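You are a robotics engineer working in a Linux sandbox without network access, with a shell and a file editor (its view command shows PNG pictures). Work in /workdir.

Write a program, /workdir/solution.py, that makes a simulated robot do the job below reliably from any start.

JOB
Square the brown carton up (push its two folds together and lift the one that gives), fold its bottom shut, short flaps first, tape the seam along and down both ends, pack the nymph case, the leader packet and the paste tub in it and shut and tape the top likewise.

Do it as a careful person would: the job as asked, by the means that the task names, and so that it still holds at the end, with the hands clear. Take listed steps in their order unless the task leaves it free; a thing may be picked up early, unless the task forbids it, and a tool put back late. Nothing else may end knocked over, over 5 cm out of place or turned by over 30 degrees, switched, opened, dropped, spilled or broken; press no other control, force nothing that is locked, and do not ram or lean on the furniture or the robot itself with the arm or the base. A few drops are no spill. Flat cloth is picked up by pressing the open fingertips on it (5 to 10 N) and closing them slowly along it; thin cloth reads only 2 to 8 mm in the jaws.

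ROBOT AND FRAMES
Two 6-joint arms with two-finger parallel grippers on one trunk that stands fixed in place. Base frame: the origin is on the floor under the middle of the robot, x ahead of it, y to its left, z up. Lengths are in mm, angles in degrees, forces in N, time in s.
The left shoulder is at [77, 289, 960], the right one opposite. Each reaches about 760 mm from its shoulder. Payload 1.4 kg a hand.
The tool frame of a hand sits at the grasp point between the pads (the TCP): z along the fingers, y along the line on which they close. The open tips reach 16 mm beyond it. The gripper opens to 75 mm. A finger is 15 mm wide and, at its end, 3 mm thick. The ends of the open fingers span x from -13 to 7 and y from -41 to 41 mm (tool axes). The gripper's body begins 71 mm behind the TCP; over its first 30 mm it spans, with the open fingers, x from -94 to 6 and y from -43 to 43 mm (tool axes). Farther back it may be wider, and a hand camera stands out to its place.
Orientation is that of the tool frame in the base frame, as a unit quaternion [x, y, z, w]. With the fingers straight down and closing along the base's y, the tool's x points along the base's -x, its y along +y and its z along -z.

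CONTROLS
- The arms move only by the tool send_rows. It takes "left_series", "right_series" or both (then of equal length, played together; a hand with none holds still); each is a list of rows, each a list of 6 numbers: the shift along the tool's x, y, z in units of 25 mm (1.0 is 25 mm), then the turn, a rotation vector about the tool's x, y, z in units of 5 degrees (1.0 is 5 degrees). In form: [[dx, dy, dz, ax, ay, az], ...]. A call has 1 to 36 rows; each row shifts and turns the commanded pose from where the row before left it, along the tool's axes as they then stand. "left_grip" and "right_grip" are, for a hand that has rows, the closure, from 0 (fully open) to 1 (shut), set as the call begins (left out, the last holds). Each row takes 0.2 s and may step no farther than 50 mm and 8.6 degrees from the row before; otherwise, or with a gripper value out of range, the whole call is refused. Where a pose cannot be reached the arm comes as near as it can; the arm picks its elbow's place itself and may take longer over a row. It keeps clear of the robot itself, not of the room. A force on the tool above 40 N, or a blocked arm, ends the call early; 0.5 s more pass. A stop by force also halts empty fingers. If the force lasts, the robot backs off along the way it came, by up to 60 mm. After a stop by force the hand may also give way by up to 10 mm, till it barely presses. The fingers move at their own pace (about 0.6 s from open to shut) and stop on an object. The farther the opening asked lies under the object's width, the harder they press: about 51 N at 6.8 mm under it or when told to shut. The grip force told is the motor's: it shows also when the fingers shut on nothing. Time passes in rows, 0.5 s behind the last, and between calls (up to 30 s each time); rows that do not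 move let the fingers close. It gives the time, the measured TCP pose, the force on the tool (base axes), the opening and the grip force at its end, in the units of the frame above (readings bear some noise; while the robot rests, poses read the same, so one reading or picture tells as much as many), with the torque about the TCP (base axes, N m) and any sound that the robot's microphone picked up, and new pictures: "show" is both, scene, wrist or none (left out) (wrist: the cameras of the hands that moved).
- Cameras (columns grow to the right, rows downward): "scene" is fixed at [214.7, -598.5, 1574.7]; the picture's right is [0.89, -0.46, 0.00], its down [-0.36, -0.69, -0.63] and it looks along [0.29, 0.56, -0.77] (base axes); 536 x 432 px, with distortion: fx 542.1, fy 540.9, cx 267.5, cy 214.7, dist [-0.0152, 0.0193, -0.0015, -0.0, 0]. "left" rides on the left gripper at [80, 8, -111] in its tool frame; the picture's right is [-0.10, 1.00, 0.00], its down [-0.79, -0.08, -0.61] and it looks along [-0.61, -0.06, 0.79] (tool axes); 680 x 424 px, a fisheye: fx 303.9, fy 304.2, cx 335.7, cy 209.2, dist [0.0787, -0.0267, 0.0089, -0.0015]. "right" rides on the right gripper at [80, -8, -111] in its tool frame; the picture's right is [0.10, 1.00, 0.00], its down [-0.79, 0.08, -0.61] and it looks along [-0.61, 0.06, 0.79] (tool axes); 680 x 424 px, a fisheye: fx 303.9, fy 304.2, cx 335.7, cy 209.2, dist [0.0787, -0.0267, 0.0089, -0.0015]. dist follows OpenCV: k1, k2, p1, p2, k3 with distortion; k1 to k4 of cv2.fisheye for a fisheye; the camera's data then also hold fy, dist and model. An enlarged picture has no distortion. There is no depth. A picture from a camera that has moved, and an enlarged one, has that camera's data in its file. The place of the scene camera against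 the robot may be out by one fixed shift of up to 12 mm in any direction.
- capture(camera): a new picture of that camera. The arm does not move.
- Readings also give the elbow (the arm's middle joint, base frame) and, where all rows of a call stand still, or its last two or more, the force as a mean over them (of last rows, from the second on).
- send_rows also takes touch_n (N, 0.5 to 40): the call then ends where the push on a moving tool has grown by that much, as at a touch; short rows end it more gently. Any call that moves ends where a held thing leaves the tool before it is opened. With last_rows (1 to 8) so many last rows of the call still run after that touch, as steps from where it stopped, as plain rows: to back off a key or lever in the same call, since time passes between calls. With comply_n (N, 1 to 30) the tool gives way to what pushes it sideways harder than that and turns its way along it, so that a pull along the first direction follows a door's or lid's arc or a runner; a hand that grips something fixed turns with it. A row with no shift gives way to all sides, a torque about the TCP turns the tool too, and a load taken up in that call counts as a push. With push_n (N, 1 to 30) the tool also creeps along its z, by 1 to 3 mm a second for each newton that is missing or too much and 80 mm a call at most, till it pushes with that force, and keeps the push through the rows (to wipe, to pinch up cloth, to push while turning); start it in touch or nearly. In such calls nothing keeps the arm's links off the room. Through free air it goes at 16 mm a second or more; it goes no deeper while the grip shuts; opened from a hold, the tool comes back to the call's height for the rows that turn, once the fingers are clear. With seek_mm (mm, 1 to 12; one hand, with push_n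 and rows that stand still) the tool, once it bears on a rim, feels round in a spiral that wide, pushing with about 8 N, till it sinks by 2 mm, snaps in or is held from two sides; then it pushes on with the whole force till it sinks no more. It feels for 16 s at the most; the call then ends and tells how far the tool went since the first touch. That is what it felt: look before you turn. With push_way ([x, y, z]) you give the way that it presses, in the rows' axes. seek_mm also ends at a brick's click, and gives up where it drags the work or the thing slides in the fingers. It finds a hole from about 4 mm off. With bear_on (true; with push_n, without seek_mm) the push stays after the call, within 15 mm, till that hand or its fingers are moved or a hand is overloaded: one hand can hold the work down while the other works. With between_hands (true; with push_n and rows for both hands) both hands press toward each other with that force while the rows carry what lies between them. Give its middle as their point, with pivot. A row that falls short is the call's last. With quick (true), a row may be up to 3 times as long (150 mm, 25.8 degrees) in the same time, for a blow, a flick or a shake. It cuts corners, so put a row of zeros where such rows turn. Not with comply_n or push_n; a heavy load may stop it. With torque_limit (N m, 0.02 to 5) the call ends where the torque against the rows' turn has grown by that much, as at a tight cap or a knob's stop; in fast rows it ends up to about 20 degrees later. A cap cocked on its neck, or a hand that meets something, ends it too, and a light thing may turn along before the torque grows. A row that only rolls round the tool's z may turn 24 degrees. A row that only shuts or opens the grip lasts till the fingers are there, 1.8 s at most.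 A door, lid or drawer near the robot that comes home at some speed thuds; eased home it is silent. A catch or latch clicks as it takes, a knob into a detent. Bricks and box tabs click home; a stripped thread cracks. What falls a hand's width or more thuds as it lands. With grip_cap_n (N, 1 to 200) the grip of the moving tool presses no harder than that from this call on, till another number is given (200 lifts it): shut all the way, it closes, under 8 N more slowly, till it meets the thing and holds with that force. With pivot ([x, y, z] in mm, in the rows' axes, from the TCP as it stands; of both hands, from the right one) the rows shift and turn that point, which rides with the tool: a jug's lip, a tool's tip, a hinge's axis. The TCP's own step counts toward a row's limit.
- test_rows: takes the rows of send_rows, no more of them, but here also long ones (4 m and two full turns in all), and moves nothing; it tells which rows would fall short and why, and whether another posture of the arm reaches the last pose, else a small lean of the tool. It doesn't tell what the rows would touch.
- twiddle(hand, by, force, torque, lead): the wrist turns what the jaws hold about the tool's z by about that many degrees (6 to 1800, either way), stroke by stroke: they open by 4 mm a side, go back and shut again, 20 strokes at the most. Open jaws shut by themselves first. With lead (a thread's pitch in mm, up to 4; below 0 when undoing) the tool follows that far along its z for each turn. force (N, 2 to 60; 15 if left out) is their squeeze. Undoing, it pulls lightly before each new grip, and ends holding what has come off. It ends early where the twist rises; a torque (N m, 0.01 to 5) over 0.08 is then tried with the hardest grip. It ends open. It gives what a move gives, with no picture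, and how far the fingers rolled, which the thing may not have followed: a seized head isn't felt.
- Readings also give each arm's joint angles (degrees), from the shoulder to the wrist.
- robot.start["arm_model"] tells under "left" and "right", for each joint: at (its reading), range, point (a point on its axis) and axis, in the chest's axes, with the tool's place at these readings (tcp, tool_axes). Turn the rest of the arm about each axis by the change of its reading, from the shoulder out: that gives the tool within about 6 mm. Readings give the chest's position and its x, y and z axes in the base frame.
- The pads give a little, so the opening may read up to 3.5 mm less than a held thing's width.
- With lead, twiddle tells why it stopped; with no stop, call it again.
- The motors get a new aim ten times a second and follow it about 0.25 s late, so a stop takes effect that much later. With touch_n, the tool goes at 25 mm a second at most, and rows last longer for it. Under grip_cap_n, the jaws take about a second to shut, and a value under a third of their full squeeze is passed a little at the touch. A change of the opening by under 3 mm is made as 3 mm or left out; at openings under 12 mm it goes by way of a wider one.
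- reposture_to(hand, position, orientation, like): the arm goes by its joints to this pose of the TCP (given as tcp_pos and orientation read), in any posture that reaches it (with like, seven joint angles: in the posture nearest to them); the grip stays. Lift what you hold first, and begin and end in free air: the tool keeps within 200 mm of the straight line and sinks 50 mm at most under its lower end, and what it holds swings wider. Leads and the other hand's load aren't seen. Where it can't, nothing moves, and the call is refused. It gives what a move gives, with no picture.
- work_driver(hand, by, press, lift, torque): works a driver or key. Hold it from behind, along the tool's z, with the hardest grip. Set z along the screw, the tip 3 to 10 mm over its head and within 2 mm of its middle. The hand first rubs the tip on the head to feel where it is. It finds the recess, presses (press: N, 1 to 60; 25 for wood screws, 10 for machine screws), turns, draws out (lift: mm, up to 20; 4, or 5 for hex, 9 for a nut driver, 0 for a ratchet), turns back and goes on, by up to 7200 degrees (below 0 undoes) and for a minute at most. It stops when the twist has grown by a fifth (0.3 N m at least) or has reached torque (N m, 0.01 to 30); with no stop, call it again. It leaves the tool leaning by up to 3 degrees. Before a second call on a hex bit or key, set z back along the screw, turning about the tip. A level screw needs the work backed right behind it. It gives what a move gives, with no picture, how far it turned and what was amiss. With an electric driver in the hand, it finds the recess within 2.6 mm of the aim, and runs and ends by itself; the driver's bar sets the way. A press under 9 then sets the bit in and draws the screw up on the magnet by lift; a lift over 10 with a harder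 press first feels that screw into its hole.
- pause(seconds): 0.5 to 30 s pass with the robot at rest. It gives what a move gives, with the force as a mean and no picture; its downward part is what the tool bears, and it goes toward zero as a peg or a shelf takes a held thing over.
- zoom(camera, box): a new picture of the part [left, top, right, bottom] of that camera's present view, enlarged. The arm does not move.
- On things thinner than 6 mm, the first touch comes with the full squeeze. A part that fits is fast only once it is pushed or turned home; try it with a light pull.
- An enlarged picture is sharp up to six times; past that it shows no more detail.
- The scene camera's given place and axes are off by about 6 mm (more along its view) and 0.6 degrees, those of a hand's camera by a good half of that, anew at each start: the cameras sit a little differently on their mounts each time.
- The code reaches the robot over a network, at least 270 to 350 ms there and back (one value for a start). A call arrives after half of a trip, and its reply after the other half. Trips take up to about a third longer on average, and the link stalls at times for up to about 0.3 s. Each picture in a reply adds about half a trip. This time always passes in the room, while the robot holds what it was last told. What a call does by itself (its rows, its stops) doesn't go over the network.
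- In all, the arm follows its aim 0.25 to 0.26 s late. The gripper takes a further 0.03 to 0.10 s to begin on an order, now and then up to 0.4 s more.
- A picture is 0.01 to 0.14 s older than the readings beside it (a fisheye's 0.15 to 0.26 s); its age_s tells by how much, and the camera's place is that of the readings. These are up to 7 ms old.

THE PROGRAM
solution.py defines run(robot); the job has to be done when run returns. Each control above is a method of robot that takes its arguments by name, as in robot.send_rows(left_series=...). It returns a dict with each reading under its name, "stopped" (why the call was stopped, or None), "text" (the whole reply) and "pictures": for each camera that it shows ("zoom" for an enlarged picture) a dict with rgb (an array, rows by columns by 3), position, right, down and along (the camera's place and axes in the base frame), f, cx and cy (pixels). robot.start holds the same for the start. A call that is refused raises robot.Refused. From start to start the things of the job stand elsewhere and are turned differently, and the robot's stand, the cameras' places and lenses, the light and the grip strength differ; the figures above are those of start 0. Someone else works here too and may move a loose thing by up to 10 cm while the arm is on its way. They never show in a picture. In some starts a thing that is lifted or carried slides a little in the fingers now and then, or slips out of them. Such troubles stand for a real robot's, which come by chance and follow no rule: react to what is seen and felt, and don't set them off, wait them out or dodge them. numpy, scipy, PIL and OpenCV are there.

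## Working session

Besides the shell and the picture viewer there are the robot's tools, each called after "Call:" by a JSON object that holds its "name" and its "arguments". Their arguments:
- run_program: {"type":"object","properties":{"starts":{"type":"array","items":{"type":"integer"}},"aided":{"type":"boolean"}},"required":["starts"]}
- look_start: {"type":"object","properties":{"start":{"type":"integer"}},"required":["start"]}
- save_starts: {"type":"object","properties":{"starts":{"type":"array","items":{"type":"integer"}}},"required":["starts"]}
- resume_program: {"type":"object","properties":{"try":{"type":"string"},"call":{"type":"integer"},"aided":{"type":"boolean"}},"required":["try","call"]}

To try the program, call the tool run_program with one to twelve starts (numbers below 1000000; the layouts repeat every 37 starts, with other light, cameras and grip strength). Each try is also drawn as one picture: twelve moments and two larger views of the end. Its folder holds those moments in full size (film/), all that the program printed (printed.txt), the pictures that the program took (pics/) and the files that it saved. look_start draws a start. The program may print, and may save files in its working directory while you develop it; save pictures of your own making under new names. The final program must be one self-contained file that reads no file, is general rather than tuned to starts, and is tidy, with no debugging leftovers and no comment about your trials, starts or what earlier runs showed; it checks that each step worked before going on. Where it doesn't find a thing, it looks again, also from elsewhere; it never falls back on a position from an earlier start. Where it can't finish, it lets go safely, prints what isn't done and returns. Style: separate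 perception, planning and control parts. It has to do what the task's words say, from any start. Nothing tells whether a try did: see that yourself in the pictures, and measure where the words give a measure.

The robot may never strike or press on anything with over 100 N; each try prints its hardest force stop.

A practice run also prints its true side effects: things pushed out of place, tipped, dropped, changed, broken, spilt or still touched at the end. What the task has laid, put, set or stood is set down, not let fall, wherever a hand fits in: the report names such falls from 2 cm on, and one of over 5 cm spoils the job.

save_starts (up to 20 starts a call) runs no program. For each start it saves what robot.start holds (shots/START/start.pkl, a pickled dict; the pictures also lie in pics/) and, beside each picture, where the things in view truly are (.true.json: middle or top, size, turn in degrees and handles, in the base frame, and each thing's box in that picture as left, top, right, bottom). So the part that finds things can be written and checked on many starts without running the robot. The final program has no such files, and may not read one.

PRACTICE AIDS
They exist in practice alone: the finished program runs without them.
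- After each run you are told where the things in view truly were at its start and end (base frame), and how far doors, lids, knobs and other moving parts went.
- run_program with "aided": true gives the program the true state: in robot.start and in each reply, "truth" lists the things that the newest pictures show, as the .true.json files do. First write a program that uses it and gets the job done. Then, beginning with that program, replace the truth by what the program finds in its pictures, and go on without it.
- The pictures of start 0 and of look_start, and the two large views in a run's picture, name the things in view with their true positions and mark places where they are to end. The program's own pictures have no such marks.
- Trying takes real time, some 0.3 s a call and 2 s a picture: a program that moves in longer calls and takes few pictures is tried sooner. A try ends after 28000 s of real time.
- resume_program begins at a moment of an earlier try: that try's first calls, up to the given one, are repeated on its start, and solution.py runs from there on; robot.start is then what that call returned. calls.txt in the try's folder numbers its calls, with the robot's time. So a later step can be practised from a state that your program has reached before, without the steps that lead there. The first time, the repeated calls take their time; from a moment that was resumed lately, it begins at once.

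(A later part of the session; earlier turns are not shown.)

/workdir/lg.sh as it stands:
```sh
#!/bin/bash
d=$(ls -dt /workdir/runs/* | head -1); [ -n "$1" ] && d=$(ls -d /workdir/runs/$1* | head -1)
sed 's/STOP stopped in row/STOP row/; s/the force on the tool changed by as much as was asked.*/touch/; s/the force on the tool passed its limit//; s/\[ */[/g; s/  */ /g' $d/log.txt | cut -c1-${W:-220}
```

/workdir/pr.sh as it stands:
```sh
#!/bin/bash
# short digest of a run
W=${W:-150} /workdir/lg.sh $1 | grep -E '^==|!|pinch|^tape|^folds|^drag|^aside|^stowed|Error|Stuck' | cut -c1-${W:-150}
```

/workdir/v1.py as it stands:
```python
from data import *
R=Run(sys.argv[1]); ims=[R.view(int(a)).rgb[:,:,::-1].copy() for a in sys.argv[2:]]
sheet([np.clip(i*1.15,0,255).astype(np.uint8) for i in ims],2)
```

Call:
{"name": "run_program", "arguments": {"starts": [9,13,15,21,24,27,33,35], "aided": true}}

```text
start 9: the program ran to its end; ended at 1293 s after 561 calls; force stops 0; side effects: none; picture: runs/095_start9/film.png
truly, at the start (base frame, mm): nymph case middle [596.0, -183.0, 743.0], turned 109.0 degrees; brown carton inside top [371.0, 173.0, 803.0], turned -85.0 degrees; leader packet middle [492.0, -209.0, 744.0], turned -32.0 degrees; paste tub middle [303.0, -208.0, 746.0], turned 107.0 degrees; spool nut middle [460.0, -555.0, 775.0], turned -90.0 degrees; reel spool middle [460.0, -555.0, 759.0], turned -130.0 degrees; reel frame middle [466.0, -555.0, 754.0], turned -90.0 degrees; brown carton left bottom flap middle [330.0, 200.0, 738.0], turned to 0.0 degrees (shut 90.0, open 0.0); brown carton front bottom flap middle [329.0, 170.0, 732.0], turned to 0.0 degrees (shut 90.0, open 0.0); brown carton left wall middle [407.0, 207.0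, 738.0], turned to 2.0 degrees (shut 90.0, open 0.0); brown carton back bottom flap middle [342.0, 30.0, 741.0], turned to 0.0 degrees (shut 90.0, open 0.0); scrap tray middle [460.0, -355.0, 741.0], turned -87.0 degrees; brown carton back wall middle [423.0, 38.0, 741.0], turned to 178.0 degrees (shut 90.0, open 0.0); brown carton right bottom flap middle [349.0, 1.0, 734.0], turned to -0.0 degrees (shut 90.0, open 0.0); brown carton left top flap middle [484.0, 214.0, 738.0], turned to 0.0 degrees (shut 90.0, open 0.0); brown carton right wall middle [426.0, 8.0, 734.0], turned to 2.0 degrees (shut 90.0, open 0.0)
truly, at the end (base frame, mm): brown carton middle [352.0, 89.0, 777.0], turned 35.0 degrees; scrap tray middle [460.0, -355.0, 741.0], turned -87.0 degrees; red tape gun middle [463.0, 415.0, 759.0], turned -5.0 degrees; spool nut middle [460.0, -555.0, 775.0], turned -90.0 degrees; reel spool middle [460.0, -555.0, 759.0], turned -130.0 degrees; reel frame middle [466.0, -555.0, 754.0], turned -90.0 degrees; brown carton front top flap middle [373.0, 59.0, 823.0], turned to 90.6 degrees (shut 90.0, open 0.0); brown carton right top flap middle [451.0, 68.0, 815.0], turned to 96.4 degrees (shut 90.0, open 0.0); brown carton left wall middle [312.0, -27.0, 777.0], turned to 87.3 degrees (shut 90.0, open 0.0); brown carton right wall middle [479.0, 89.0, 777.0], turned to 87.3 degrees (shut 90.0, open 0.0); brown carton left top flap middle [340.0, -6.0, 811.0], turned to 102.7 degrees (shut 90.0, open 0.0)
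truly, parts that move: brown carton left bottom flap turns from 90 (shut) to 0 (open) degrees: 0 at the start, 0 to 162.7 on the way, 95.6 at the end; brown carton front bottom flap turns from 90 (shut) to 0 (open) degrees: 0 at the start, -5.1 to 90.6 on the way, 90 at the end; brown carton left wall turns from 90 (shut) to 0 (open) degrees: 2 at the start, 2 to 135 on the way, 87.3 at the end; brown carton back bottom flap turns from 90 (shut) to 0 (open) degrees: 0 at the start, -19.4 to 90.6 on the way, 90 at the end; brown carton back wall turns from 90 (shut) to 0 (open) degrees: 178 at the start, 45 to 178 on the way, 92.7 at the end; brown carton right bottom flap turns from 90 (shut) to 0 (open) degrees: -0 at the start, -0 to 162.9 on the way, 95.8 at the end; brown carton left top flap turns from 90 (shut) to 0 (open) degrees: 0 at the start, 0 to 168.8 on the way, 102.7 at the end; brown carton right wall turns from 90 (shut) to 0 (open) degrees: 2 at the start, 2 to 135 on the way, 87.3 at the end

start 13: the program ran to its end; ended at 1273 s after 547 calls; force stops 0; side effects: none; picture: runs/095_start13/film.png
truly, at the start (base frame, mm): brown carton middle [416.0, 159.0, 732.0], turned -113.0 degrees; nymph case middle [320.0, -122.0, 743.0], turned 40.0 degrees; brown carton inside top [380.0, 174.0, 803.0], turned -113.0 degrees; leader packet middle [552.0, -203.0, 744.0], turned 116.0 degrees; paste tub middle [322.0, -240.0, 746.0], turned 146.0 degrees; brown carton left bottom flap middle [356.0, 216.0, 738.0], turned to 0.0 degrees (shut 90.0, open 0.0); brown carton front bottom flap middle [341.0, 190.0, 732.0], turned to 0.0 degrees (shut 90.0, open 0.0); brown carton left wall middle [428.0, 187.0, 738.0], turned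 to 2.0 degrees (shut 90.0, open 0.0); brown carton back bottom flap middle [287.0, 61.0, 741.0], turned to 0.0 degrees (shut 90.0, open 0.0); brown carton right bottom flap middle [279.0, 32.0, 734.0], turned to -0.0 degrees (shut 90.0, open 0.0); brown carton back wall middle [362.0, 30.0, 741.0], turned to 178.0 degrees (shut 90.0, open 0.0); brown carton left top flap middle [499.0, 157.0, 738.0], turned to 0.0 degrees (shut 90.0, open 0.0); brown carton front top flap middle [491.0, 127.0, 732.0], turned to 0.0 degrees (shut 90.0, open 0.0); brown carton back top flap middle [437.0, -2.0, 741.0], turned to 0.0 degrees (shut 90.0, open 0.0); carton leaflet middle [681.0, 74.0, 863.0], turned -88.0 degrees; red tape gun middle [557.0, 429.0, 759.0], turned -3.0 degrees
truly, at the end (base frame, mm): brown carton middle [330.0, 101.0, 777.0], turned 34.0 degrees; brown carton inside top [370.0, 41.0, 738.0], turned 34.0 degrees; scrap tray middle [460.0, -355.0, 741.0], turned -87.0 degrees; spool nut middle [460.0, -555.0, 775.0], turned -90.0 degrees; reel spool middle [460.0, -555.0, 759.0], turned -130.0 degrees; brown carton front top flap middle [350.0, 71.0, 823.0], turned to 90.5 degrees (shut 90.0, open 0.0); reel frame middle [466.0, -555.0, 754.0], turned -90.0 degrees; brown carton right top flap middle [429.0, 79.0, 815.0], turned to 97.4 degrees (shut 90.0, open 0.0); red tape gun middle [558.0, 425.0, 759.0], turned -4.0 degrees; brown carton right wall middle [457.0, 100.0, 777.0], turned to 87.2 degrees (shut 90.0, open 0.0); brown carton left top flap middle [317.0, 7.0, 814.0], turned to 98.2 degrees (shut 90.0, open 0.0); brown carton front bottom flap middle [350.0, 71.0, 732.0], turned to 90.0 degrees (shut 90.0, open 0.0); brown carton back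 top flap middle [395.0, 15.0, 823.0], turned to 90.6 degrees (shut 90.0, open 0.0); brown carton left wall middle [288.0, -14.0, 777.0], turned to 87.2 degrees (shut 90.0, open 0.0)
truly, parts that move: brown carton left bottom flap turns from 90 (shut) to 0 (open) degrees: 0 at the start, 0 to 165.6 on the way, 97.3 at the end; brown carton front bottom flap turns from 90 (shut) to 0 (open) degrees: 0 at the start, -8.7 to 90.6 on the way, 90 at the end; brown carton left wall turns from 90 (shut) to 0 (open) degrees: 2 at the start, 2 to 135 on the way, 87.2 at the end; brown carton back bottom flap turns from 90 (shut) to 0 (open) degrees: 0 at the start, -16.8 to 90.3 on the way, 90 at the end; brown carton right bottom flap turns from 90 (shut) to 0 (open) degrees: -0 at the start, -0 to 159.8 on the way, 93.7 at the end; brown carton back wall turns from 90 (shut) to 0 (open) degrees: 178 at the start, 45 to 178 on the way, 92.8 at the end; brown carton left top flap turns from 90 (shut) to 0 (open) degrees: 0 at the start, 0 to 162.3 on the way, 98.2 at the end; brown carton front top flap turns from 90 (shut) to 0 (open) degrees: 0 at the start, -11.7 to 90.6 on the way, 90.5 at the end

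start 15: the program ran to its end; ended at 1365 s after 600 calls; force stops 0; side effects: none; picture: runs/095_start15/film.png
truly, at the start (base frame, mm): nymph case middle [559.0, -139.0, 743.0], turned -163.0 degrees; brown carton inside top [453.0, 248.0, 803.0], turned -100.0 degrees; leader packet middle [442.0, -168.0, 744.0], turned 12.0 degrees; paste tub middle [422.0, -41.0, 746.0], turned -67.0 degrees; spool nut middle [510.0, -505.0, 775.0], turned -90.0 degrees; reel spool middle [510.0, -505.0, 759.0], turned -130.0 degrees; reel frame middle [516.0, -505.0, 754.0], turned -90.0 degrees; scrap tray middle [510.0, -305.0, 741.0], turned -87.0 degrees; brown carton front bottom flap middle [412.0, 255.0, 732.0], turned to 0.0 degrees (shut 90.0, open 0.0); brown carton left bottom flap middle [422.0, 284.0, 738.0], turned to 0.0 degrees (shut 90.0, open 0.0); brown carton back bottom flap middle [387.0, 117.0, 741.0], turned to 0.0 degrees (shut 90.0, open 0.0); brown carton right bottom flap middle [386.0, 87.0, 734.0], turned to -0.0 degrees (shut 90.0, open 0.0); brown carton left wall middle [498.0, 270.0, 738.0], turned to 2.0 degrees (shut 90.0, open 0.0); brown carton back wall middle [467.0, 103.0, 741.0], turned to 178.0 degrees (shut 90.0, open 0.0); brown carton right wall middle [462.0, 73.0, 734.0], turned to 2.0 degrees (shut 90.0, open 0.0); brown carton left top flap middle [574.0, 256.0, 738.0], turned to 0.0 degrees (shut 90.0, open 0.0)
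truly, at the end (base frame, mm): brown carton middle [369.0, 85.0, 777.0], turned 31.0 degrees; brown carton inside top [406.0, 23.0, 738.0], turned 31.0 degrees; spool nut middle [510.0, -505.0, 775.0], turned -90.0 degrees; red tape gun middle [489.0, 487.0, 759.0], turned 5.0 degrees; scrap tray middle [510.0, -305.0, 741.0], turned -87.0 degrees; reel spool middle [510.0, -505.0, 759.0], turned -130.0 degrees; reel frame middle [516.0, -505.0, 754.0], turned -90.0 degrees; brown carton front top flap middle [387.0, 54.0, 823.0], turned to 90.8 degrees (shut 90.0, open 0.0); brown carton left wall middle [321.0, -28.0, 777.0], turned to 87.7 degrees (shut 90.0, open 0.0); brown carton left top flap middle [350.0, -9.0, 810.0], turned to 104.4 degrees (shut 90.0, open 0.0); brown carton right top flap middle [465.0, 58.0, 815.0], turned to 96.1 degrees (shut 90.0, open 0.0)
truly, parts that move: brown carton front bottom flap turns from 90 (shut) to 0 (open) degrees: 0 at the start, -5.4 to 90.7 on the way, 90 at the end; brown carton left bottom flap turns from 90 (shut) to 0 (open) degrees: 0 at the start, 0 to 162.6 on the way, 95.4 at the end; brown carton back bottom flap turns from 90 (shut) to 0 (open) degrees: 0 at the start, -17.5 to 90.3 on the way, 90 at the end; brown carton right bottom flap turns from 90 (shut) to 0 (open) degrees: -0 at the start, -0 to 161.9 on the way, 95 at the end; brown carton left wall turns from 90 (shut) to 0 (open) degrees: 2 at the start, 2 to 135 on the way, 87.7 at the end; brown carton back wall turns from 90 (shut) to 0 (open) degrees: 178 at the start, 45 to 178 on the way, 92.3 at the end; brown carton right wall turns from 90 (shut) to 0 (open) degrees: 2 at the start, 2 to 135 on the way, 87.7 at the end; brown carton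 left top flap turns from 90 (shut) to 0 (open) degrees: 0 at the start, 0 to 172 on the way, 104.4 at the end

start 21: the program ran to its end; ended at 1303 s after 588 calls; force stops 0; side effects: none; picture: runs/095_start21/film.png
truly, at the start (base frame, mm): brown carton middle [431.0, 277.0, 732.0], turned -80.0 degrees; nymph case middle [686.0, -155.0, 743.0], turned -20.0 degrees; brown carton inside top [392.0, 271.0, 803.0], turned -80.0 degrees; leader packet middle [506.0, -136.0, 744.0], turned -39.0 degrees; paste tub middle [448.0, 11.0, 746.0], turned 132.0 degrees; brown carton front bottom flap middle [350.0, 264.0, 732.0], turned to 0.0 degrees (shut 90.0, open 0.0); brown carton left bottom flap middle [349.0, 294.0, 738.0], turned to 0.0 degrees (shut 90.0, open 0.0); brown carton back bottom flap middle [374.0, 126.0, 741.0], turned to 0.0 degrees (shut 90.0, open 0.0); brown carton right bottom flap middle [383.0, 97.0, 734.0], turned to -0.0 degrees (shut 90.0, open 0.0); brown carton left wall middle [426.0, 307.0, 738.0], turned to 2.0 degrees (shut 90.0, open 0.0); brown carton back wall middle [454.0, 139.0, 741.0], turned to 178.0 degrees (shut 90.0, open 0.0); spool nut middle [510.0, -505.0, 775.0], turned -90.0 degrees; reel spool middle [510.0, -505.0, 759.0], turned -130.0 degrees; brown carton left top flap middle [502.0, 320.0, 738.0], turned to 0.0 degrees (shut 90.0, open 0.0); brown carton front top flap middle [511.0, 291.0, 732.0], turned to 0.0 degrees (shut 90.0, open 0.0); brown carton back top flap middle [534.0, 153.0, 741.0], turned to 0.0 degrees (shut 90.0, open 0.0)
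truly, at the end (base frame, mm): brown carton middle [370.0, 90.0, 777.0], turned 32.0 degrees; brown carton inside top [407.0, 29.0, 738.0], turned 32.0 degrees; spool nut middle [510.0, -505.0, 775.0], turned -90.0 degrees; reel spool middle [510.0, -505.0, 759.0], turned -130.0 degrees; scrap tray middle [510.0, -305.0, 741.0], turned -87.0 degrees; red tape gun middle [517.0, 477.0, 759.0], turned -10.0 degrees; reel frame middle [516.0, -505.0, 754.0], turned -90.0 degrees; brown carton front top flap middle [388.0, 60.0, 822.0], turned to 91.0 degrees (shut 90.0, open 0.0); brown carton right top flap middle [466.0, 64.0, 813.0], turned to 99.6 degrees (shut 90.0, open 0.0); brown carton left wall middle [322.0, -23.0, 777.0], turned to 88.9 degrees (shut 90.0, open 0.0); brown carton left top flap middle [351.0, -5.0, 811.0], turned to 103.3 degrees (shut 90.0, open 0.0); brown carton right wall middle [495.0, 83.0, 777.0], turned to 88.9 degrees (shut 90.0, open 0.0)
truly, parts that move: brown carton front bottom flap turns from 90 (shut) to 0 (open) degrees: 0 at the start, -3.4 to 90.9 on the way, 90.1 at the end; brown carton left bottom flap turns from 90 (shut) to 0 (open) degrees: 0 at the start, 0 to 164.4 on the way, 89.7 at the end; brown carton back bottom flap turns from 90 (shut) to 0 (open) degrees: 0 at the start, -22.6 to 90.7 on the way, 90 at the end; brown carton right bottom flap turns from 90 (shut) to 0 (open) degrees: -0 at the start, -0 to 157.8 on the way, 92.8 at the end; brown carton left wall turns from 90 (shut) to 0 (open) degrees: 2 at the start, 2 to 135 on the way, 88.9 at the end; brown carton back wall turns from 90 (shut) to 0 (open) degrees: 178 at the start, 45 to 178 on the way, 91.1 at the end; brown carton left top flap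 turns from 90 (shut) to 0 (open) degrees: 0 at the start, 0 to 169.9 on the way, 103.3 at the end; brown carton front top flap turns from 90 (shut) to 0 (open) degrees: 0 at the start, -12.3 to 91.1 on the way, 91 at the end

start 24: the program ran to its end; ended at 1298 s after 566 calls; force stops 0; side effects: none; picture: runs/095_start24/film.png
truly, at the start (base frame, mm): brown carton middle [485.0, 230.0, 732.0], turned -90.0 degrees; nymph case middle [506.0, -148.0, 743.0], turned 86.0 degrees; brown carton inside top [445.0, 230.0, 803.0], turned -90.0 degrees; leader packet middle [334.0, -43.0, 744.0], turned 86.0 degrees; paste tub middle [403.0, -85.0, 746.0], turned 93.0 degrees; spool nut middle [510.0, -505.0, 775.0], turned -90.0 degrees; brown carton left bottom flap middle [408.0, 260.0, 738.0], turned to 0.0 degrees (shut 90.0, open 0.0); brown carton front bottom flap middle [404.0, 230.0, 732.0], turned to 0.0 degrees (shut 90.0, open 0.0); reel spool middle [510.0, -505.0, 759.0], turned -130.0 degrees; reel frame middle [516.0, -505.0, 754.0], turned -90.0 degrees; brown carton back bottom flap middle [404.0, 90.0, 741.0], turned to 0.0 degrees (shut 90.0, open 0.0); brown carton left wall middle [485.0, 260.0, 738.0], turned to 2.0 degrees (shut 90.0, open 0.0); brown carton right bottom flap middle [408.0, 60.0, 734.0], turned to -0.0 degrees (shut 90.0, open 0.0); scrap tray middle [510.0, -305.0, 741.0], turned -87.0 degrees; brown carton back wall middle [485.0, 90.0, 741.0], turned to 178.0 degrees (shut 90.0, open 0.0); brown carton right wall middle [485.0, 60.0, 734.0], turned to 2.0 degrees (shut 90.0, open 0.0)
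truly, at the end (base frame, mm): brown carton middle [373.0, 84.0, 777.0], turned 33.0 degrees; brown carton inside top [412.0, 24.0, 738.0], turned 33.0 degrees; spool nut middle [510.0, -505.0, 775.0], turned -90.0 degrees; scrap tray middle [510.0, -305.0, 741.0], turned -87.0 degrees; reel spool middle [510.0, -505.0, 759.0], turned -130.0 degrees; red tape gun middle [506.0, 463.0, 759.0], turned 0.0 degrees; reel frame middle [516.0, -505.0, 754.0], turned -90.0 degrees; brown carton front top flap middle [392.0, 54.0, 823.0], turned to 90.6 degrees (shut 90.0, open 0.0); brown carton right top flap middle [471.0, 61.0, 815.0], turned to 96.3 degrees (shut 90.0, open 0.0); brown carton left wall middle [330.0, -31.0, 777.0], turned to 87.2 degrees (shut 90.0, open 0.0); brown carton left top flap middle [358.0, -10.0, 812.0], turned to 101.8 degrees (shut 90.0, open 0.0); brown carton right wall middle [500.0, 82.0, 777.0], turned to 87.2 degrees (shut 90.0, open 0.0)
truly, parts that move: brown carton left bottom flap turns from 90 (shut) to 0 (open) degrees: 0 at the start, 0 to 163.8 on the way, 89.7 at the end; brown carton front bottom flap turns from 90 (shut) to 0 (open) degrees: 0 at the start, -2.4 to 90.6 on the way, 90 at the end; brown carton back bottom flap turns from 90 (shut) to 0 (open) degrees: 0 at the start, -15.8 to 90.5 on the way, 90 at the end; brown carton left wall turns from 90 (shut) to 0 (open) degrees: 2 at the start, 2 to 135 on the way, 87.2 at the end; brown carton right bottom flap turns from 90 (shut) to 0 (open) degrees: -0 at the start, -0 to 157 on the way, 92.1 at the end; brown carton back wall turns from 90 (shut) to 0 (open) degrees: 178 at the start, 45 to 178 on the way, 92.8 at the end; brown carton right wall turns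 from 90 (shut) to 0 (open) degrees: 2 at the start, 2 to 135 on the way, 87.2 at the end; brown carton left top flap turns from 90 (shut) to 0 (open) degrees: 0 at the start, 0 to 167.4 on the way, 101.8 at the end

start 27: the program ran to its end; ended at 1289 s after 563 calls; force stops 0; side effects: none; picture: runs/095_start27/film.png
truly, at the start (base frame, mm): nymph case middle [601.0, -276.0, 743.0], turned -4.0 degrees; brown carton inside top [353.0, 74.0, 803.0], turned -84.0 degrees; leader packet middle [323.0, -280.0, 744.0], turned 175.0 degrees; paste tub middle [276.0, -178.0, 746.0], turned 169.0 degrees; brown carton left bottom flap middle [312.0, 99.0, 738.0], turned to 0.0 degrees (shut 90.0, open 0.0); brown carton front bottom flap middle [312.0, 69.0, 732.0], turned to 0.0 degrees (shut 90.0, open 0.0); brown carton left wall middle [389.0, 108.0, 738.0], turned to 2.0 degrees (shut 90.0, open 0.0); brown carton left top flap middle [466.0, 117.0, 738.0], turned to 0.0 degrees (shut 90.0, open 0.0); brown carton front top flap middle [473.0, 87.0, 732.0], turned to 0.0 degrees (shut 90.0, open 0.0); brown carton back bottom flap middle [327.0, -70.0, 741.0], turned to 0.0 degrees (shut 90.0, open 0.0); brown carton back wall middle [408.0, -61.0, 741.0], turned to 178.0 degrees (shut 90.0, open 0.0); brown carton right bottom flap middle [335.0, -100.0, 734.0], turned to -0.0 degrees (shut 90.0, open 0.0); brown carton right wall middle [412.0, -91.0, 734.0], turned to 2.0 degrees (shut 90.0, open 0.0); brown carton back top flap middle [489.0, -52.0, 741.0], turned to 0.0 degrees (shut 90.0, open 0.0); brown carton right top flap middle [489.0, -82.0, 734.0], turned to -0.0 degrees (shut 90.0, open 0.0); red tape gun middle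 [423.0, 398.0, 759.0], turned -2.0 degrees
truly, at the end (base frame, mm): brown carton middle [339.0, 97.0, 777.0], turned 36.0 degrees; red tape gun middle [424.0, 390.0, 759.0], turned -4.0 degrees; scrap tray middle [460.0, -405.0, 741.0], turned -87.0 degrees; spool nut middle [460.0, -605.0, 775.0], turned -90.0 degrees; brown carton front top flap middle [360.0, 68.0, 823.0], turned to 90.6 degrees (shut 90.0, open 0.0); reel spool middle [460.0, -605.0, 759.0], turned -130.0 degrees; brown carton right top flap middle [439.0, 79.0, 815.0], turned to 96.2 degrees (shut 90.0, open 0.0); reel frame middle [466.0, -605.0, 754.0], turned -90.0 degrees; brown carton right wall middle [466.0, 101.0, 777.0], turned to 87.2 degrees (shut 90.0, open 0.0); brown carton front bottom flap middle [360.0, 68.0, 732.0], turned to 90.0 degrees (shut 90.0, open 0.0); brown carton left top flap middle [329.0, 2.0, 812.0], turned to 102.2 degrees (shut 90.0, open 0.0); brown carton back top flap middle [408.0, 14.0, 823.0], turned to 90.5 degrees (shut 90.0, open 0.0); brown carton left wall middle [302.0, -20.0, 777.0], turned to 87.2 degrees (shut 90.0, open 0.0)
truly, parts that move: brown carton left bottom flap turns from 90 (shut) to 0 (open) degrees: 0 at the start, 0 to 161.4 on the way, 91.2 at the end; brown carton front bottom flap turns from 90 (shut) to 0 (open) degrees: 0 at the start, -4.6 to 90.5 on the way, 90 at the end; brown carton left wall turns from 90 (shut) to 0 (open) degrees: 2 at the start, 2 to 135 on the way, 87.2 at the end; brown carton left top flap turns from 90 (shut) to 0 (open) degrees: 0 at the start, 0 to 168.3 on the way, 102.2 at the end; brown carton front top flap turns from 90 (shut) to 0 (open) degrees: 0 at the start, -12.3 to 90.7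 on the way, 90.6 at the end; brown carton back bottom flap turns from 90 (shut) to 0 (open) degrees: 0 at the start, -15.7 to 90.5 on the way, 90 at the end; brown carton back wall turns from 90 (shut) to 0 (open) degrees: 178 at the start, 45 to 178 on the way, 92.8 at the end; brown carton right bottom flap turns from 90 (shut) to 0 (open) degrees: -0 at the start, -0 to 159 on the way, 93.2 at the end

start 33: the program ran to its end; ended at 1327 s after 580 calls; force stops 0; side effects: none; picture: runs/095_start33/film.png
truly, at the start (base frame, mm): brown carton middle [546.0, 252.0, 732.0], turned -99.0 degrees; nymph case middle [676.0, -117.0, 743.0], turned 23.0 degrees; brown carton inside top [507.0, 258.0, 803.0], turned -99.0 degrees; leader packet middle [494.0, -115.0, 744.0], turned -86.0 degrees; paste tub middle [417.0, -92.0, 746.0], turned 114.0 degrees; spool nut middle [560.0, -505.0, 775.0], turned -90.0 degrees; reel spool middle [560.0, -505.0, 759.0], turned -130.0 degrees; reel frame middle [566.0, -505.0, 754.0], turned -90.0 degrees; brown carton back bottom flap middle [444.0, 126.0, 741.0], turned to 0.0 degrees (shut 90.0, open 0.0); brown carton front bottom flap middle [465.0, 264.0, 732.0], turned to 0.0 degrees (shut 90.0, open 0.0); brown carton left bottom flap middle [474.0, 293.0, 738.0], turned to 0.0 degrees (shut 90.0, open 0.0); brown carton right bottom flap middle [443.0, 96.0, 734.0], turned to -0.0 degrees (shut 90.0, open 0.0); scrap tray middle [560.0, -305.0, 741.0], turned -87.0 degrees; brown carton back wall middle [524.0, 114.0, 741.0], turned to 178.0 degrees (shut 90.0, open 0.0); brown carton left wall middle [550.0, 282.0, 738.0], turned to 2.0 degrees (shut 90.0, open 0.0); brown carton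 right wall middle [520.0, 84.0, 734.0], turned to 2.0 degrees (shut 90.0, open 0.0)
truly, at the end (base frame, mm): brown carton middle [407.0, 73.0, 777.0], turned 27.0 degrees; spool nut middle [560.0, -505.0, 775.0], turned -90.0 degrees; reel spool middle [560.0, -505.0, 759.0], turned -130.0 degrees; scrap tray middle [560.0, -305.0, 741.0], turned -87.0 degrees; brown carton front top flap middle [424.0, 41.0, 823.0], turned to 90.7 degrees (shut 90.0, open 0.0); reel frame middle [566.0, -505.0, 754.0], turned -90.0 degrees; brown carton left wall middle [352.0, -36.0, 777.0], turned to 87.2 degrees (shut 90.0, open 0.0); brown carton left top flap middle [382.0, -18.0, 811.0], turned to 103.9 degrees (shut 90.0, open 0.0); red tape gun middle [594.0, 486.0, 759.0], turned -12.0 degrees
truly, parts that move: brown carton back bottom flap turns from 90 (shut) to 0 (open) degrees: 0 at the start, -18.8 to 90.1 on the way, 90 at the end; brown carton front bottom flap turns from 90 (shut) to 0 (open) degrees: 0 at the start, -8.7 to 90.6 on the way, 90 at the end; brown carton left bottom flap turns from 90 (shut) to 0 (open) degrees: 0 at the start, 0 to 162.1 on the way, 95.3 at the end; brown carton right bottom flap turns from 90 (shut) to 0 (open) degrees: -0 at the start, -0 to 157.1 on the way, 90.5 at the end; brown carton back wall turns from 90 (shut) to 0 (open) degrees: 178 at the start, 45 to 178 on the way, 92.8 at the end; brown carton left wall turns from 90 (shut) to 0 (open) degrees: 2 at the start, 2 to 135 on the way, 87.2 at the end; brown carton right wall turns from 90 (shut) to 0 (open) degrees: 2 at the start, 2 to 135 on the way, 87.2 at the end; brown carton back top flap turns from 90 (shut) to 0 (open) degrees: 0 at the start, -12.6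 to 90.5 on the way, 90.5 at the end

start 35: the program ran to its end; ended at 1156 s after 520 calls; force stops 8, the hardest at 48 N; side effects: none; picture: runs/095_start35/film.png
truly, at the start (base frame, mm): brown carton middle [456.0, 203.0, 732.0], turned -78.0 degrees; nymph case middle [584.0, -111.0, 743.0], turned -35.0 degrees; brown carton inside top [417.0, 195.0, 803.0], turned -78.0 degrees; leader packet middle [456.0, -172.0, 744.0], turned -152.0 degrees; paste tub middle [592.0, -225.0, 746.0], turned -179.0 degrees; brown carton left bottom flap middle [374.0, 216.0, 738.0], turned to 0.0 degrees (shut 90.0, open 0.0); brown carton front bottom flap middle [376.0, 186.0, 732.0], turned to 0.0 degrees (shut 90.0, open 0.0); brown carton left wall middle [450.0, 232.0, 738.0], turned to 2.0 degrees (shut 90.0, open 0.0); brown carton back bottom flap middle [405.0, 49.0, 741.0], turned to 0.0 degrees (shut 90.0, open 0.0); brown carton left top flap middle [525.0, 248.0, 738.0], turned to 0.0 degrees (shut 90.0, open 0.0); brown carton front top flap middle [535.0, 219.0, 732.0], turned to 0.0 degrees (shut 90.0, open 0.0); brown carton back wall middle [484.0, 66.0, 741.0], turned to 178.0 degrees (shut 90.0, open 0.0); brown carton right bottom flap middle [415.0, 21.0, 734.0], turned to -0.0 degrees (shut 90.0, open 0.0); brown carton right wall middle [491.0, 36.0, 734.0], turned to 2.0 degrees (shut 90.0, open 0.0); brown carton back top flap middle [564.0, 82.0, 741.0], turned to 0.0 degrees (shut 90.0, open 0.0); spool nut middle [560.0, -555.0, 775.0], turned -90.0 degrees
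truly, at the end (base frame, mm): brown carton middle [438.0, 21.0, 846.0], turned -136.0 degrees; nymph case middle [440.0, -459.0, 743.0], turned -24.0 degrees; brown carton inside top [488.0, -31.0, 886.0], turned -136.0 degrees; leader packet middle [425.0, -563.0, 744.0], turned 142.0 degrees; paste tub middle [592.0, -225.0, 746.0], turned -179.0 degrees; brown carton right wall middle [412.0, -104.0, 846.0], turned to 87.2 degrees (shut 90.0, open 0.0); brown carton right bottom flap middle [439.0, -80.0, 884.0], turned to 96.7 degrees (shut 90.0, open 0.0); red tape gun middle [544.0, 406.0, 759.0], turned -53.0 degrees; brown carton right top flap middle [412.0, -104.0, 769.0], turned to 0.0 degrees (shut 90.0, open 0.0); scrap tray middle [560.0, -355.0, 741.0], turned -87.0 degrees; brown carton back bottom flap middle [508.0, -62.0, 892.0], turned to 89.5 degrees (shut 90.0, open 0.0); spool nut middle [560.0, -555.0, 775.0], turned -90.0 degrees; brown carton back wall middle [533.0, -87.0, 846.0], turned to 92.8 degrees (shut 90.0, open 0.0); reel spool middle [560.0, -555.0, 759.0], turned -130.0 degrees; brown carton front bottom flap middle [463.0, -5.0, 892.0], turned to 90.5 degrees (shut 90.0, open 0.0); reel frame middle [566.0, -555.0, 754.0], turned -90.0 degrees
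truly, parts that move: brown carton left bottom flap turns from 90 (shut) to 0 (open) degrees: 0 at the start, 0 to 160.2 on the way, 97 at the end; brown carton front bottom flap turns from 90 (shut) to 0 (open) degrees: 0 at the start, -2.7 to 90.5 on the way, 90.5 at the end; brown carton left wall turns from 90 (shut) to 0 (open) degrees: 2 at the start, 2 to 135 on the way, 87.2 at the end; brown carton back bottom flap turns from 90 (shut) to 0 (open) degrees: 0 at the start, -17.2 to 90.3 on the way, 89.5 at the end; brown carton left top flap turns from 90 (shut) to 0 (open) degrees: 0 at the start, 0 to 0 on the way, -0 at the end; brown carton front top flap turns from 90 (shut) to 0 (open) degrees: 0 at the start, -3.2 to 2 on the way, -0.5 at the end; brown carton back wall turns from 90 (shut) to 0 (open) degrees: 178 at the start, 45 to 178 on the way, 92.8 at the end; brown carton right bottom flap turns from 90 (shut) to 0 (open) degrees: -0 at the start, -0 to 160.1 on the way, 96.7 at the end
failed shut and tape the bottom the tape does not hold the seam
```

```bash
cd /workdir && for s in 9 13 15 21 24 27 33; do echo "#### $s"; W=120 ./pr.sh 095_start$s | grep -v '^==\|^pinch\|^folds\|^tape ground\|^aside\|^stowed.*True\|^drag\|hand o\|^tape \[True True True'; done; echo; W=170 ./lg.sh 095_start35 | sed -n '/^== 4/,$p' | grep -n '' | sed -n '52,125p'
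```

```text
#### 9
tape seen [100. 100. 100.] ['96,115', '95,108', '44,46']
tape seen [100. 100. 100.] ['101,120', '98,108', '66,80']
#### 13
tape seen [100. 100. 100.] ['86,123', '88,106', '49,55']
tape seen [100. 100. 100.] ['107,126', '92,106', '78,86']
#### 15
 > find v6 leader None! [209 0.93 0.25] [210 0.93 0.24] [14 0.48 0.00]
tape seen [100. 100. 100.] ['95,107', '37,105', '60,74']
tape seen [100. 100. 100.] ['93,113', '46,106', '65,98']
#### 21
 > find v0 nymph None! [48 0.69 0.69] [56 0.71 0.68] [55 0.59 0.34]
 > find v0 paste None! [319 0.95 0.63] [256 0.95 0.45] [261 0.95 0.45]
tape seen [100. 100. 83.] ['100,106', '102,110', '21,25']
tape seen [100. 100. 100.] ['95,110', '102,112', '33,38']
#### 24
tape seen [100. 100. 100.] ['116,122', '95,108', '34,40']
#1241 carry l 450,437,948 d-9,4,-8 r0,1,1 F-2,-1,-1 w0 m26 !STOP row 30 (left hand): the held thing left the tool; the c
tape seen [100. 100. 100.] ['103,120', '95,107', '69,84']
#### 27
 > follow v54 None! true 390,43,846 yaw37 sh3 S98,96 L90,90 [253 0.60 0.93]
tape seen [100. 100. 100.] ['77,116', '95,107', '46,48']
tape seen [100. 100. 100.] ['77,112', '97,105', '76,100']
#### 33
tape seen [100. 100. 100.] ['95,104', '90,110', '60,64']
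 > find v78 paste None! [137 0.90 0.45] [58 0.73 0.34] [65 0.79 0.30]
tape seen [100. 100. 100.] ['73,91', '90,107', '80,89']

52:#516 align l 389,88,880 d-9,8,-10 r3,3,0 F0,4,0 w0 m54 r 464,-55,876 d19,-10,-8 r-4,-5,-2 F-1,-7,0 w0 m40 
53:#520 align l 372,138,992 d9,2,-5 r1,-1,2 F0,-1,-2 w0 m40 r 495,-101,995 d8,2,0 r0,-2,-1 F-5,0,-2 w0 m19 
54:#524 watch l 362,163,1071 d5,-1,0 r-1,0,2 F-2,1,-2 w75 m12 r 364,-112,1070 d7,3,-2 r1,-1,-1 F2,0,1 w75 m15 
55: > fit_carton v37 441,23,846 yaw28 sh3 S98,99 L48,49 err 1,-1 -0 f0,0,1,1,0 [981 0.89 0.91]
56:#531 watch l 386,402,950 d0,0,0 r0,0,0 F-1,0,0 w75 m35 
57: > find v39 tape g 528,279,759 yaw-57 err -2,0 -0 [677 0.97 0.63]
58:#536 hold_longs l 327,236,1102 d7,4,-2 r1,-1,2 F-1,1,-2 w75 m8 r 462,72,987 d2,-4,-6 r-1,-2,1 F-3,-3,-1 w0 m31 
59:#537 hold_longs r 463,73,971 d3,-2,-2 r-1,-1,0 F0,0,1 w0 m31 
60:#538 hold_longs r 462,75,970 d2,0,-3 r0,0,0 F2,1,2 w0 m31 
61:#542 hold_longs r 470,60,907 d7,21,30 r9,-1,0 F-1,1,14 w0 m33 
62: > fit_carton v40 443,16,846 yaw27 sh2 S98,98 L90,90 err 0,-1 -1 f-1,0,0,0,5 [985 0.93 0.94]
63:#550 take l 452,458,847 d1,-3,1 r0,0,-1 F-3,-1,0 w75 m25 
64:#552 take l 450,458,817 d-1,-3,1 r0,0,0 F-2,0,1 w75 m25 
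65:#553 take l 453,463,815 d1,2,-1 r0,-1,0 F-2,-1,0 w75 m25 
66: > find v42 tape g 532,276,759 yaw-57 err 2,-3 -0 [925 0.97 0.86]
67:#554 take l 455,460,797 d0,3,1 r0,0,0 F-1,0,1 w75 m24 
68:#556 take l 457,459,795 d2,1,-1 r0,-1,0 F0,0,1 w75 m24 
69:#557 take l 455,458,754 d0,0,-2 r0,0,0 F0,0,0 w75 m24 
70:#559 take l 457,459,753 d2,2,-3 r0,-1,0 F-2,-1,4 w22 m24 
71:#562 carry l 459,461,899 d-3,8,-14 r3,2,0 F0,0,-6 w22 m23 
72:#569 carry l 415,172,1162 d6,5,-12 r1,2,2 F3,0,-2 w22 m21 
73:#571 up_near_end l 290,52,1168 d0,2,-12 r2,1,-1 F2,-1,-3 w22 m48 
74:#574 to l 359,-23,1143 d2,8,-26 r4,2,0 F-1,2,-6 w22 m58 
75: > follow v43 442,16,846 yaw27 sh2 S98,98 L90,90 err -1,-1 -1 f0,0,0,0,5 [522 0.88 0.95]
76: > roller pred -89,6,103 seen - true -95,9,100 [522 0.88 0.95]
77:#576 to l 384,-18,1124 d4,7,-21 r4,2,1 F0,1,-3 w22 m56 
78:#577 to l 381,-19,1123 d4,6,-21 r4,2,1 F0,0,-2 w22 m55 
79: > follow v44 443,17,846 yaw27 sh2 S98,98 L90,90 err 0,0 -1 f-1,0,0,0,5 [477 0.86 0.95]
80: > roller pred -79,-3,82 seen -85,3,81 true -82,1,79 [261 0.91 0.60]
81:#580 to l 347,-41,1118 d2,5,-24 r4,2,0 F2,-2,-3 w22 m52 
82:#582 to l 349,-40,1085 d2,5,-21 r4,2,0 F0,1,-2 w22 m45 
83:#583 to l 356,-36,1047 d4,7,-21 r5,2,1 F0,0,-1 w22 m40 
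84:#585 to l 365,-30,1047 d-15,-1,-29 r2,9,-3 F-7,0,-3 w22 m41 rip
85:#587 to l 367,-32,1070 d-12,-1,-31 r2,9,-3 F-4,-3,-7 w22 m43 rip
86:#588 to l 366,-27,1089 d-12,-3,-28 r2,9,-3 F-4,-4,-7 w22 m46 rip
87:#590 to l 361,-26,1097 d0,3,-19 r2,3,-1 F0,0,-6 w22 m46 
88:#591 to l 347,-32,1114 d3,4,-19 r3,2,0 F1,0,-7 w22 m49 
89:#593 to l 349,-32,1111 d3,5,-20 r3,3,0 F2,-2,-4 w22 m48 
90: > follow v45 446,16,846 yaw29 sh1 S98,98 L90,90 err -1,-1 -2 f-2,0,0,0,5 [575 0.94 0.91]
91: > roller pred -92,8,69 seen -93,10,69 true -91,6,66 [240 0.91 0.52]
92:#595 to l 352,-40,1114 d2,6,-21 r3,3,0 F-1,2,-6 w22 m50 
93:#597 to l 354,-42,1099 d9,-1,23 r-2,-6,0 F-2,2,7 w22 m47 rip
94: > follow v46 446,15,846 yaw29 sh1 S98,98 L90,90 err -1,-1 -1 f-2,0,0,0,0 [443 0.80 0.92]
95: > roller pred -92,2,60 seen -90,1,61 true -87,-2,59 [235 0.92 0.38]
96:#599 to l 361,-38,1098 d4,-3,21 r-3,-4,-1 F-1,0,6 w22 m47 rip
97: > follow v47 447,15,846 yaw29 sh1 S98,98 L90,90 err -1,-1 -2 f-2,0,0,0,0 [436 0.75 0.86]
98: > roller pred -71,0,60 seen -73,0,61 true -71,-4,59 [237 0.74 0.21]
99:#602 to l 388,-22,1098 d6,0,17 r-2,-5,0 F-1,0,4 w22 m49 rip
100: > follow v48 447,16,846 yaw29 sh1 S98,98 L90,90 err 0,-1 -2 f-2,0,0,0,0 [401 0.74 0.74]
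101: > roller pred -42,2,60 seen - true -39,0,59 [170 0.57 0.38]
102:#604 to l 408,-13,1098 d3,-2,17 r-2,-4,-1 F-4,1,6 w22 m52 rip
103:#606 leave_seam r 482,55,925 d6,2,0 r1,-1,0 F-4,-2,0 w0 m34 
104:#608 leave_seam r 506,-33,927 d-6,15,-4 r-1,0,1 F-6,22,3 w0 m35 
105: > follow v49 452,16,846 yaw28 sh1 S98,98 L90,90 err 5,-1 -2 f-2,0,0,0,0 [307 0.86 0.85]
106: > roller pred -37,-5,60 seen - true -38,-72,63 [40 0.54 0.28]
107:#612 to l 434,0,1098 d-25,-22,8 r-2,-1,-9 F-2,-29,-3 w22 m51 
108: > follow v50 453,17,846 yaw29 sh1 S98,98 L90,90 err 6,-1 -1 f-1,0,0,0,0 [262 0.85 0.91]
109: > roller pred -38,-4,60 seen - true -52,-72,65 [262 0.85 0.91]
110:#615 to l 451,12,1094 d5,2,-3 r1,-1,0 F4,-13,-2 w22 m30 !STOP row 9 (left hand): at 40 N (the readings are from after the 
111:! tape ^^^^^^^^^^^^^^^^^^^^^ File "solution.py", line 1963, in to self.check(self.rig.go('left', taping_pose(C, aim[:3], aim[3], self.tilt, push), step=step, turn=4)) ~~~
112:#617 retreat r 546,-61,944 d3,2,0 r1,0,0 F-4,10,-3 w0 m29 !STOP row 8 (right hand): at 42 N (the readings are from after the snap
113:#620 retreat l 454,-26,1169 d-10,-8,-9 r1,-1,-2 F-3,0,-6 w22 m53 
114:#627 carry l 476,445,946 d15,-8,-3 r0,-6,0 F-1,0,-4 w22 m14 
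115:#631 carry l 493,435,786 d31,-20,3 r-2,-6,1 F-1,2,1 w22 m29 
116:#633 release l 495,432,761 d41,-27,7 r-5,-7,2 F-2,0,1 w22 m29 
117:#634 release l 495,438,757 d40,-21,3 r-2,-7,1 F-2,-1,2 w60 m29 
118:#636 release l 489,446,865 d34,-13,-1 r-1,-8,2 F1,0,-1 w60 m29 
119:#638 tape_seam r 552,-67,1055 d10,-4,2 r2,-1,-1 F2,1,0 w0 m8 
120:#644 watch l 383,147,1073 d14,-9,1 r-2,-7,3 F0,-1,-1 w75 m11 r 377,-124,1074 d8,-2,3 r3,0,-2 F3,1,2 w75 m14 
121:#645 watch l 374,158,1072 d7,-1,1 r0,-2,1 F-2,0,-1 w75 m11 
122:#646 watch r 365,-112,1080 d2,2,1 r1,-1,1 F-2,-2,-2 w75 m12 
123: > fit_carton v51 448,18,846 yaw30 sh3 S98,98 L90,90 err 2,0 -0 f0,0,0,0,0 [764 0.90 0.95]
124:#653 watch l 534,156,963 d1,2,-2 r1,0,1 F2,0,0 w75 m7 
125:tape seen [100. 39. 0.] ['73,92', '1,110', '1,4']
```

```bash
cd /workdir && export OMP_NUM_THREADS=1 && python3 v1.py 095_start35 47 48 49 50; python3 clr.py 095_start{9,13,15,21,24,27,33,35} | cut -c1-120
```

```text
start9 d 98 (22, 16) 2,-98,-3 at -78,0,81 86 F 0,0,-3 | tilt 0 -4 yaw 0 pitch 97 | far -2 0 m 20
start9 d 98 (19, 15) 0,-98,-1 at -83,3,82 86 F -1,2,-3 | tilt -1 -5 yaw 1 pitch 97 | far -2 0 m 20
start13 d 102 (24, 15) -6,-101,-11 at -77,-5,98 85 F -1,2,-6 | tilt 0 1 yaw 0 pitch 94 | far 2 0 m 23
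start13 d 119 (19, 15) -2,-118,-1 at -82,5,81 83 F 0,0,-1 | tilt 0 2 yaw -1 pitch 94 | far 1 1 m 19
start15 d 89 (13, 15) 0,-89,1 at -129,-3,41 77 F -1,0,-2 | tilt -2 -4 yaw 0 pitch 90 | far -1 -1 m 22
start15 d 93 (2, 16) 0,-93,-1 at -127,-1,2 76 F -1,0,-3 | tilt -2 -5 yaw 0 pitch 90 | far -1 -1 m 22
start21 d 89 (24, 15) -3,-88,-14 at -71,-8,102 88 F 0,3,-6 | tilt 0 2 yaw 1 pitch 95 | far 1 2 m 21
start21 d 102 (15, 17) 4,-102,0 at -21,4,57 97 F -1,3,2 | tilt 0 3 yaw 1 pitch 96 | far 1 2 m 22
start24 d 94 (16, 13) -8,-94,-3 at -64,0,57 95 F -1,-1,6 | tilt 0 -2 yaw 0 pitch 92 | far 0 0 m 22
start24 d 97 (16, 11) -8,-96,3 at -131,-1,72 79 F 1,-1,-2 | tilt -1 -3 yaw 0 pitch 92 | far -1 0 m 23
start27 d 76 (15, 13) -1,-76,-1 at -81,-14,56 93 F -1,2,7 | tilt 0 -4 yaw -3 pitch 93 | far -2 -3 m 21
start27 d 83 (9, 12) -5,-82,3 at -123,-15,38 81 F 0,0,-2 | tilt -2 -5 yaw -2 pitch 93 | far -2 -3 m 21
start33 d 92 (18, 19) -7,-92,-1 at -14,1,57 94 F -3,2,5 | tilt -1 0 yaw 0 pitch 93 | far 1 0 m 17
start33 d 93 (3, 14) 0,-93,1 at -127,-2,-2 79 F -1,1,-2 | tilt -1 0 yaw 0 pitch 93 | far 0 0 m 21
start35 d 101 (20, 15) -1,-101,-2 at -83,-5,55 87 F -1,2,7 | tilt -1 -2 yaw -1 pitch 87 | far 0 -1 m 30
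start35 d 100 (21, 16) -9,-99,1 at -61,-2,55 91 F -1,0,4 | tilt -1 -3 yaw -1 pitch 87 | far -1 -1 m 27
start35 d 102 (21, 17) -4,-102,2 at -59,-3,56 91 F -1,1,6 | tilt -1 -3 yaw -1 pitch 87 | far -1 -1 m 37
start35 d 101 (22, 16) -14,-100,5 at -59,-2,57 91 F -1,1,7 | tilt -2 -3 yaw 0 pitch 87 | far -2 0 m 37
```

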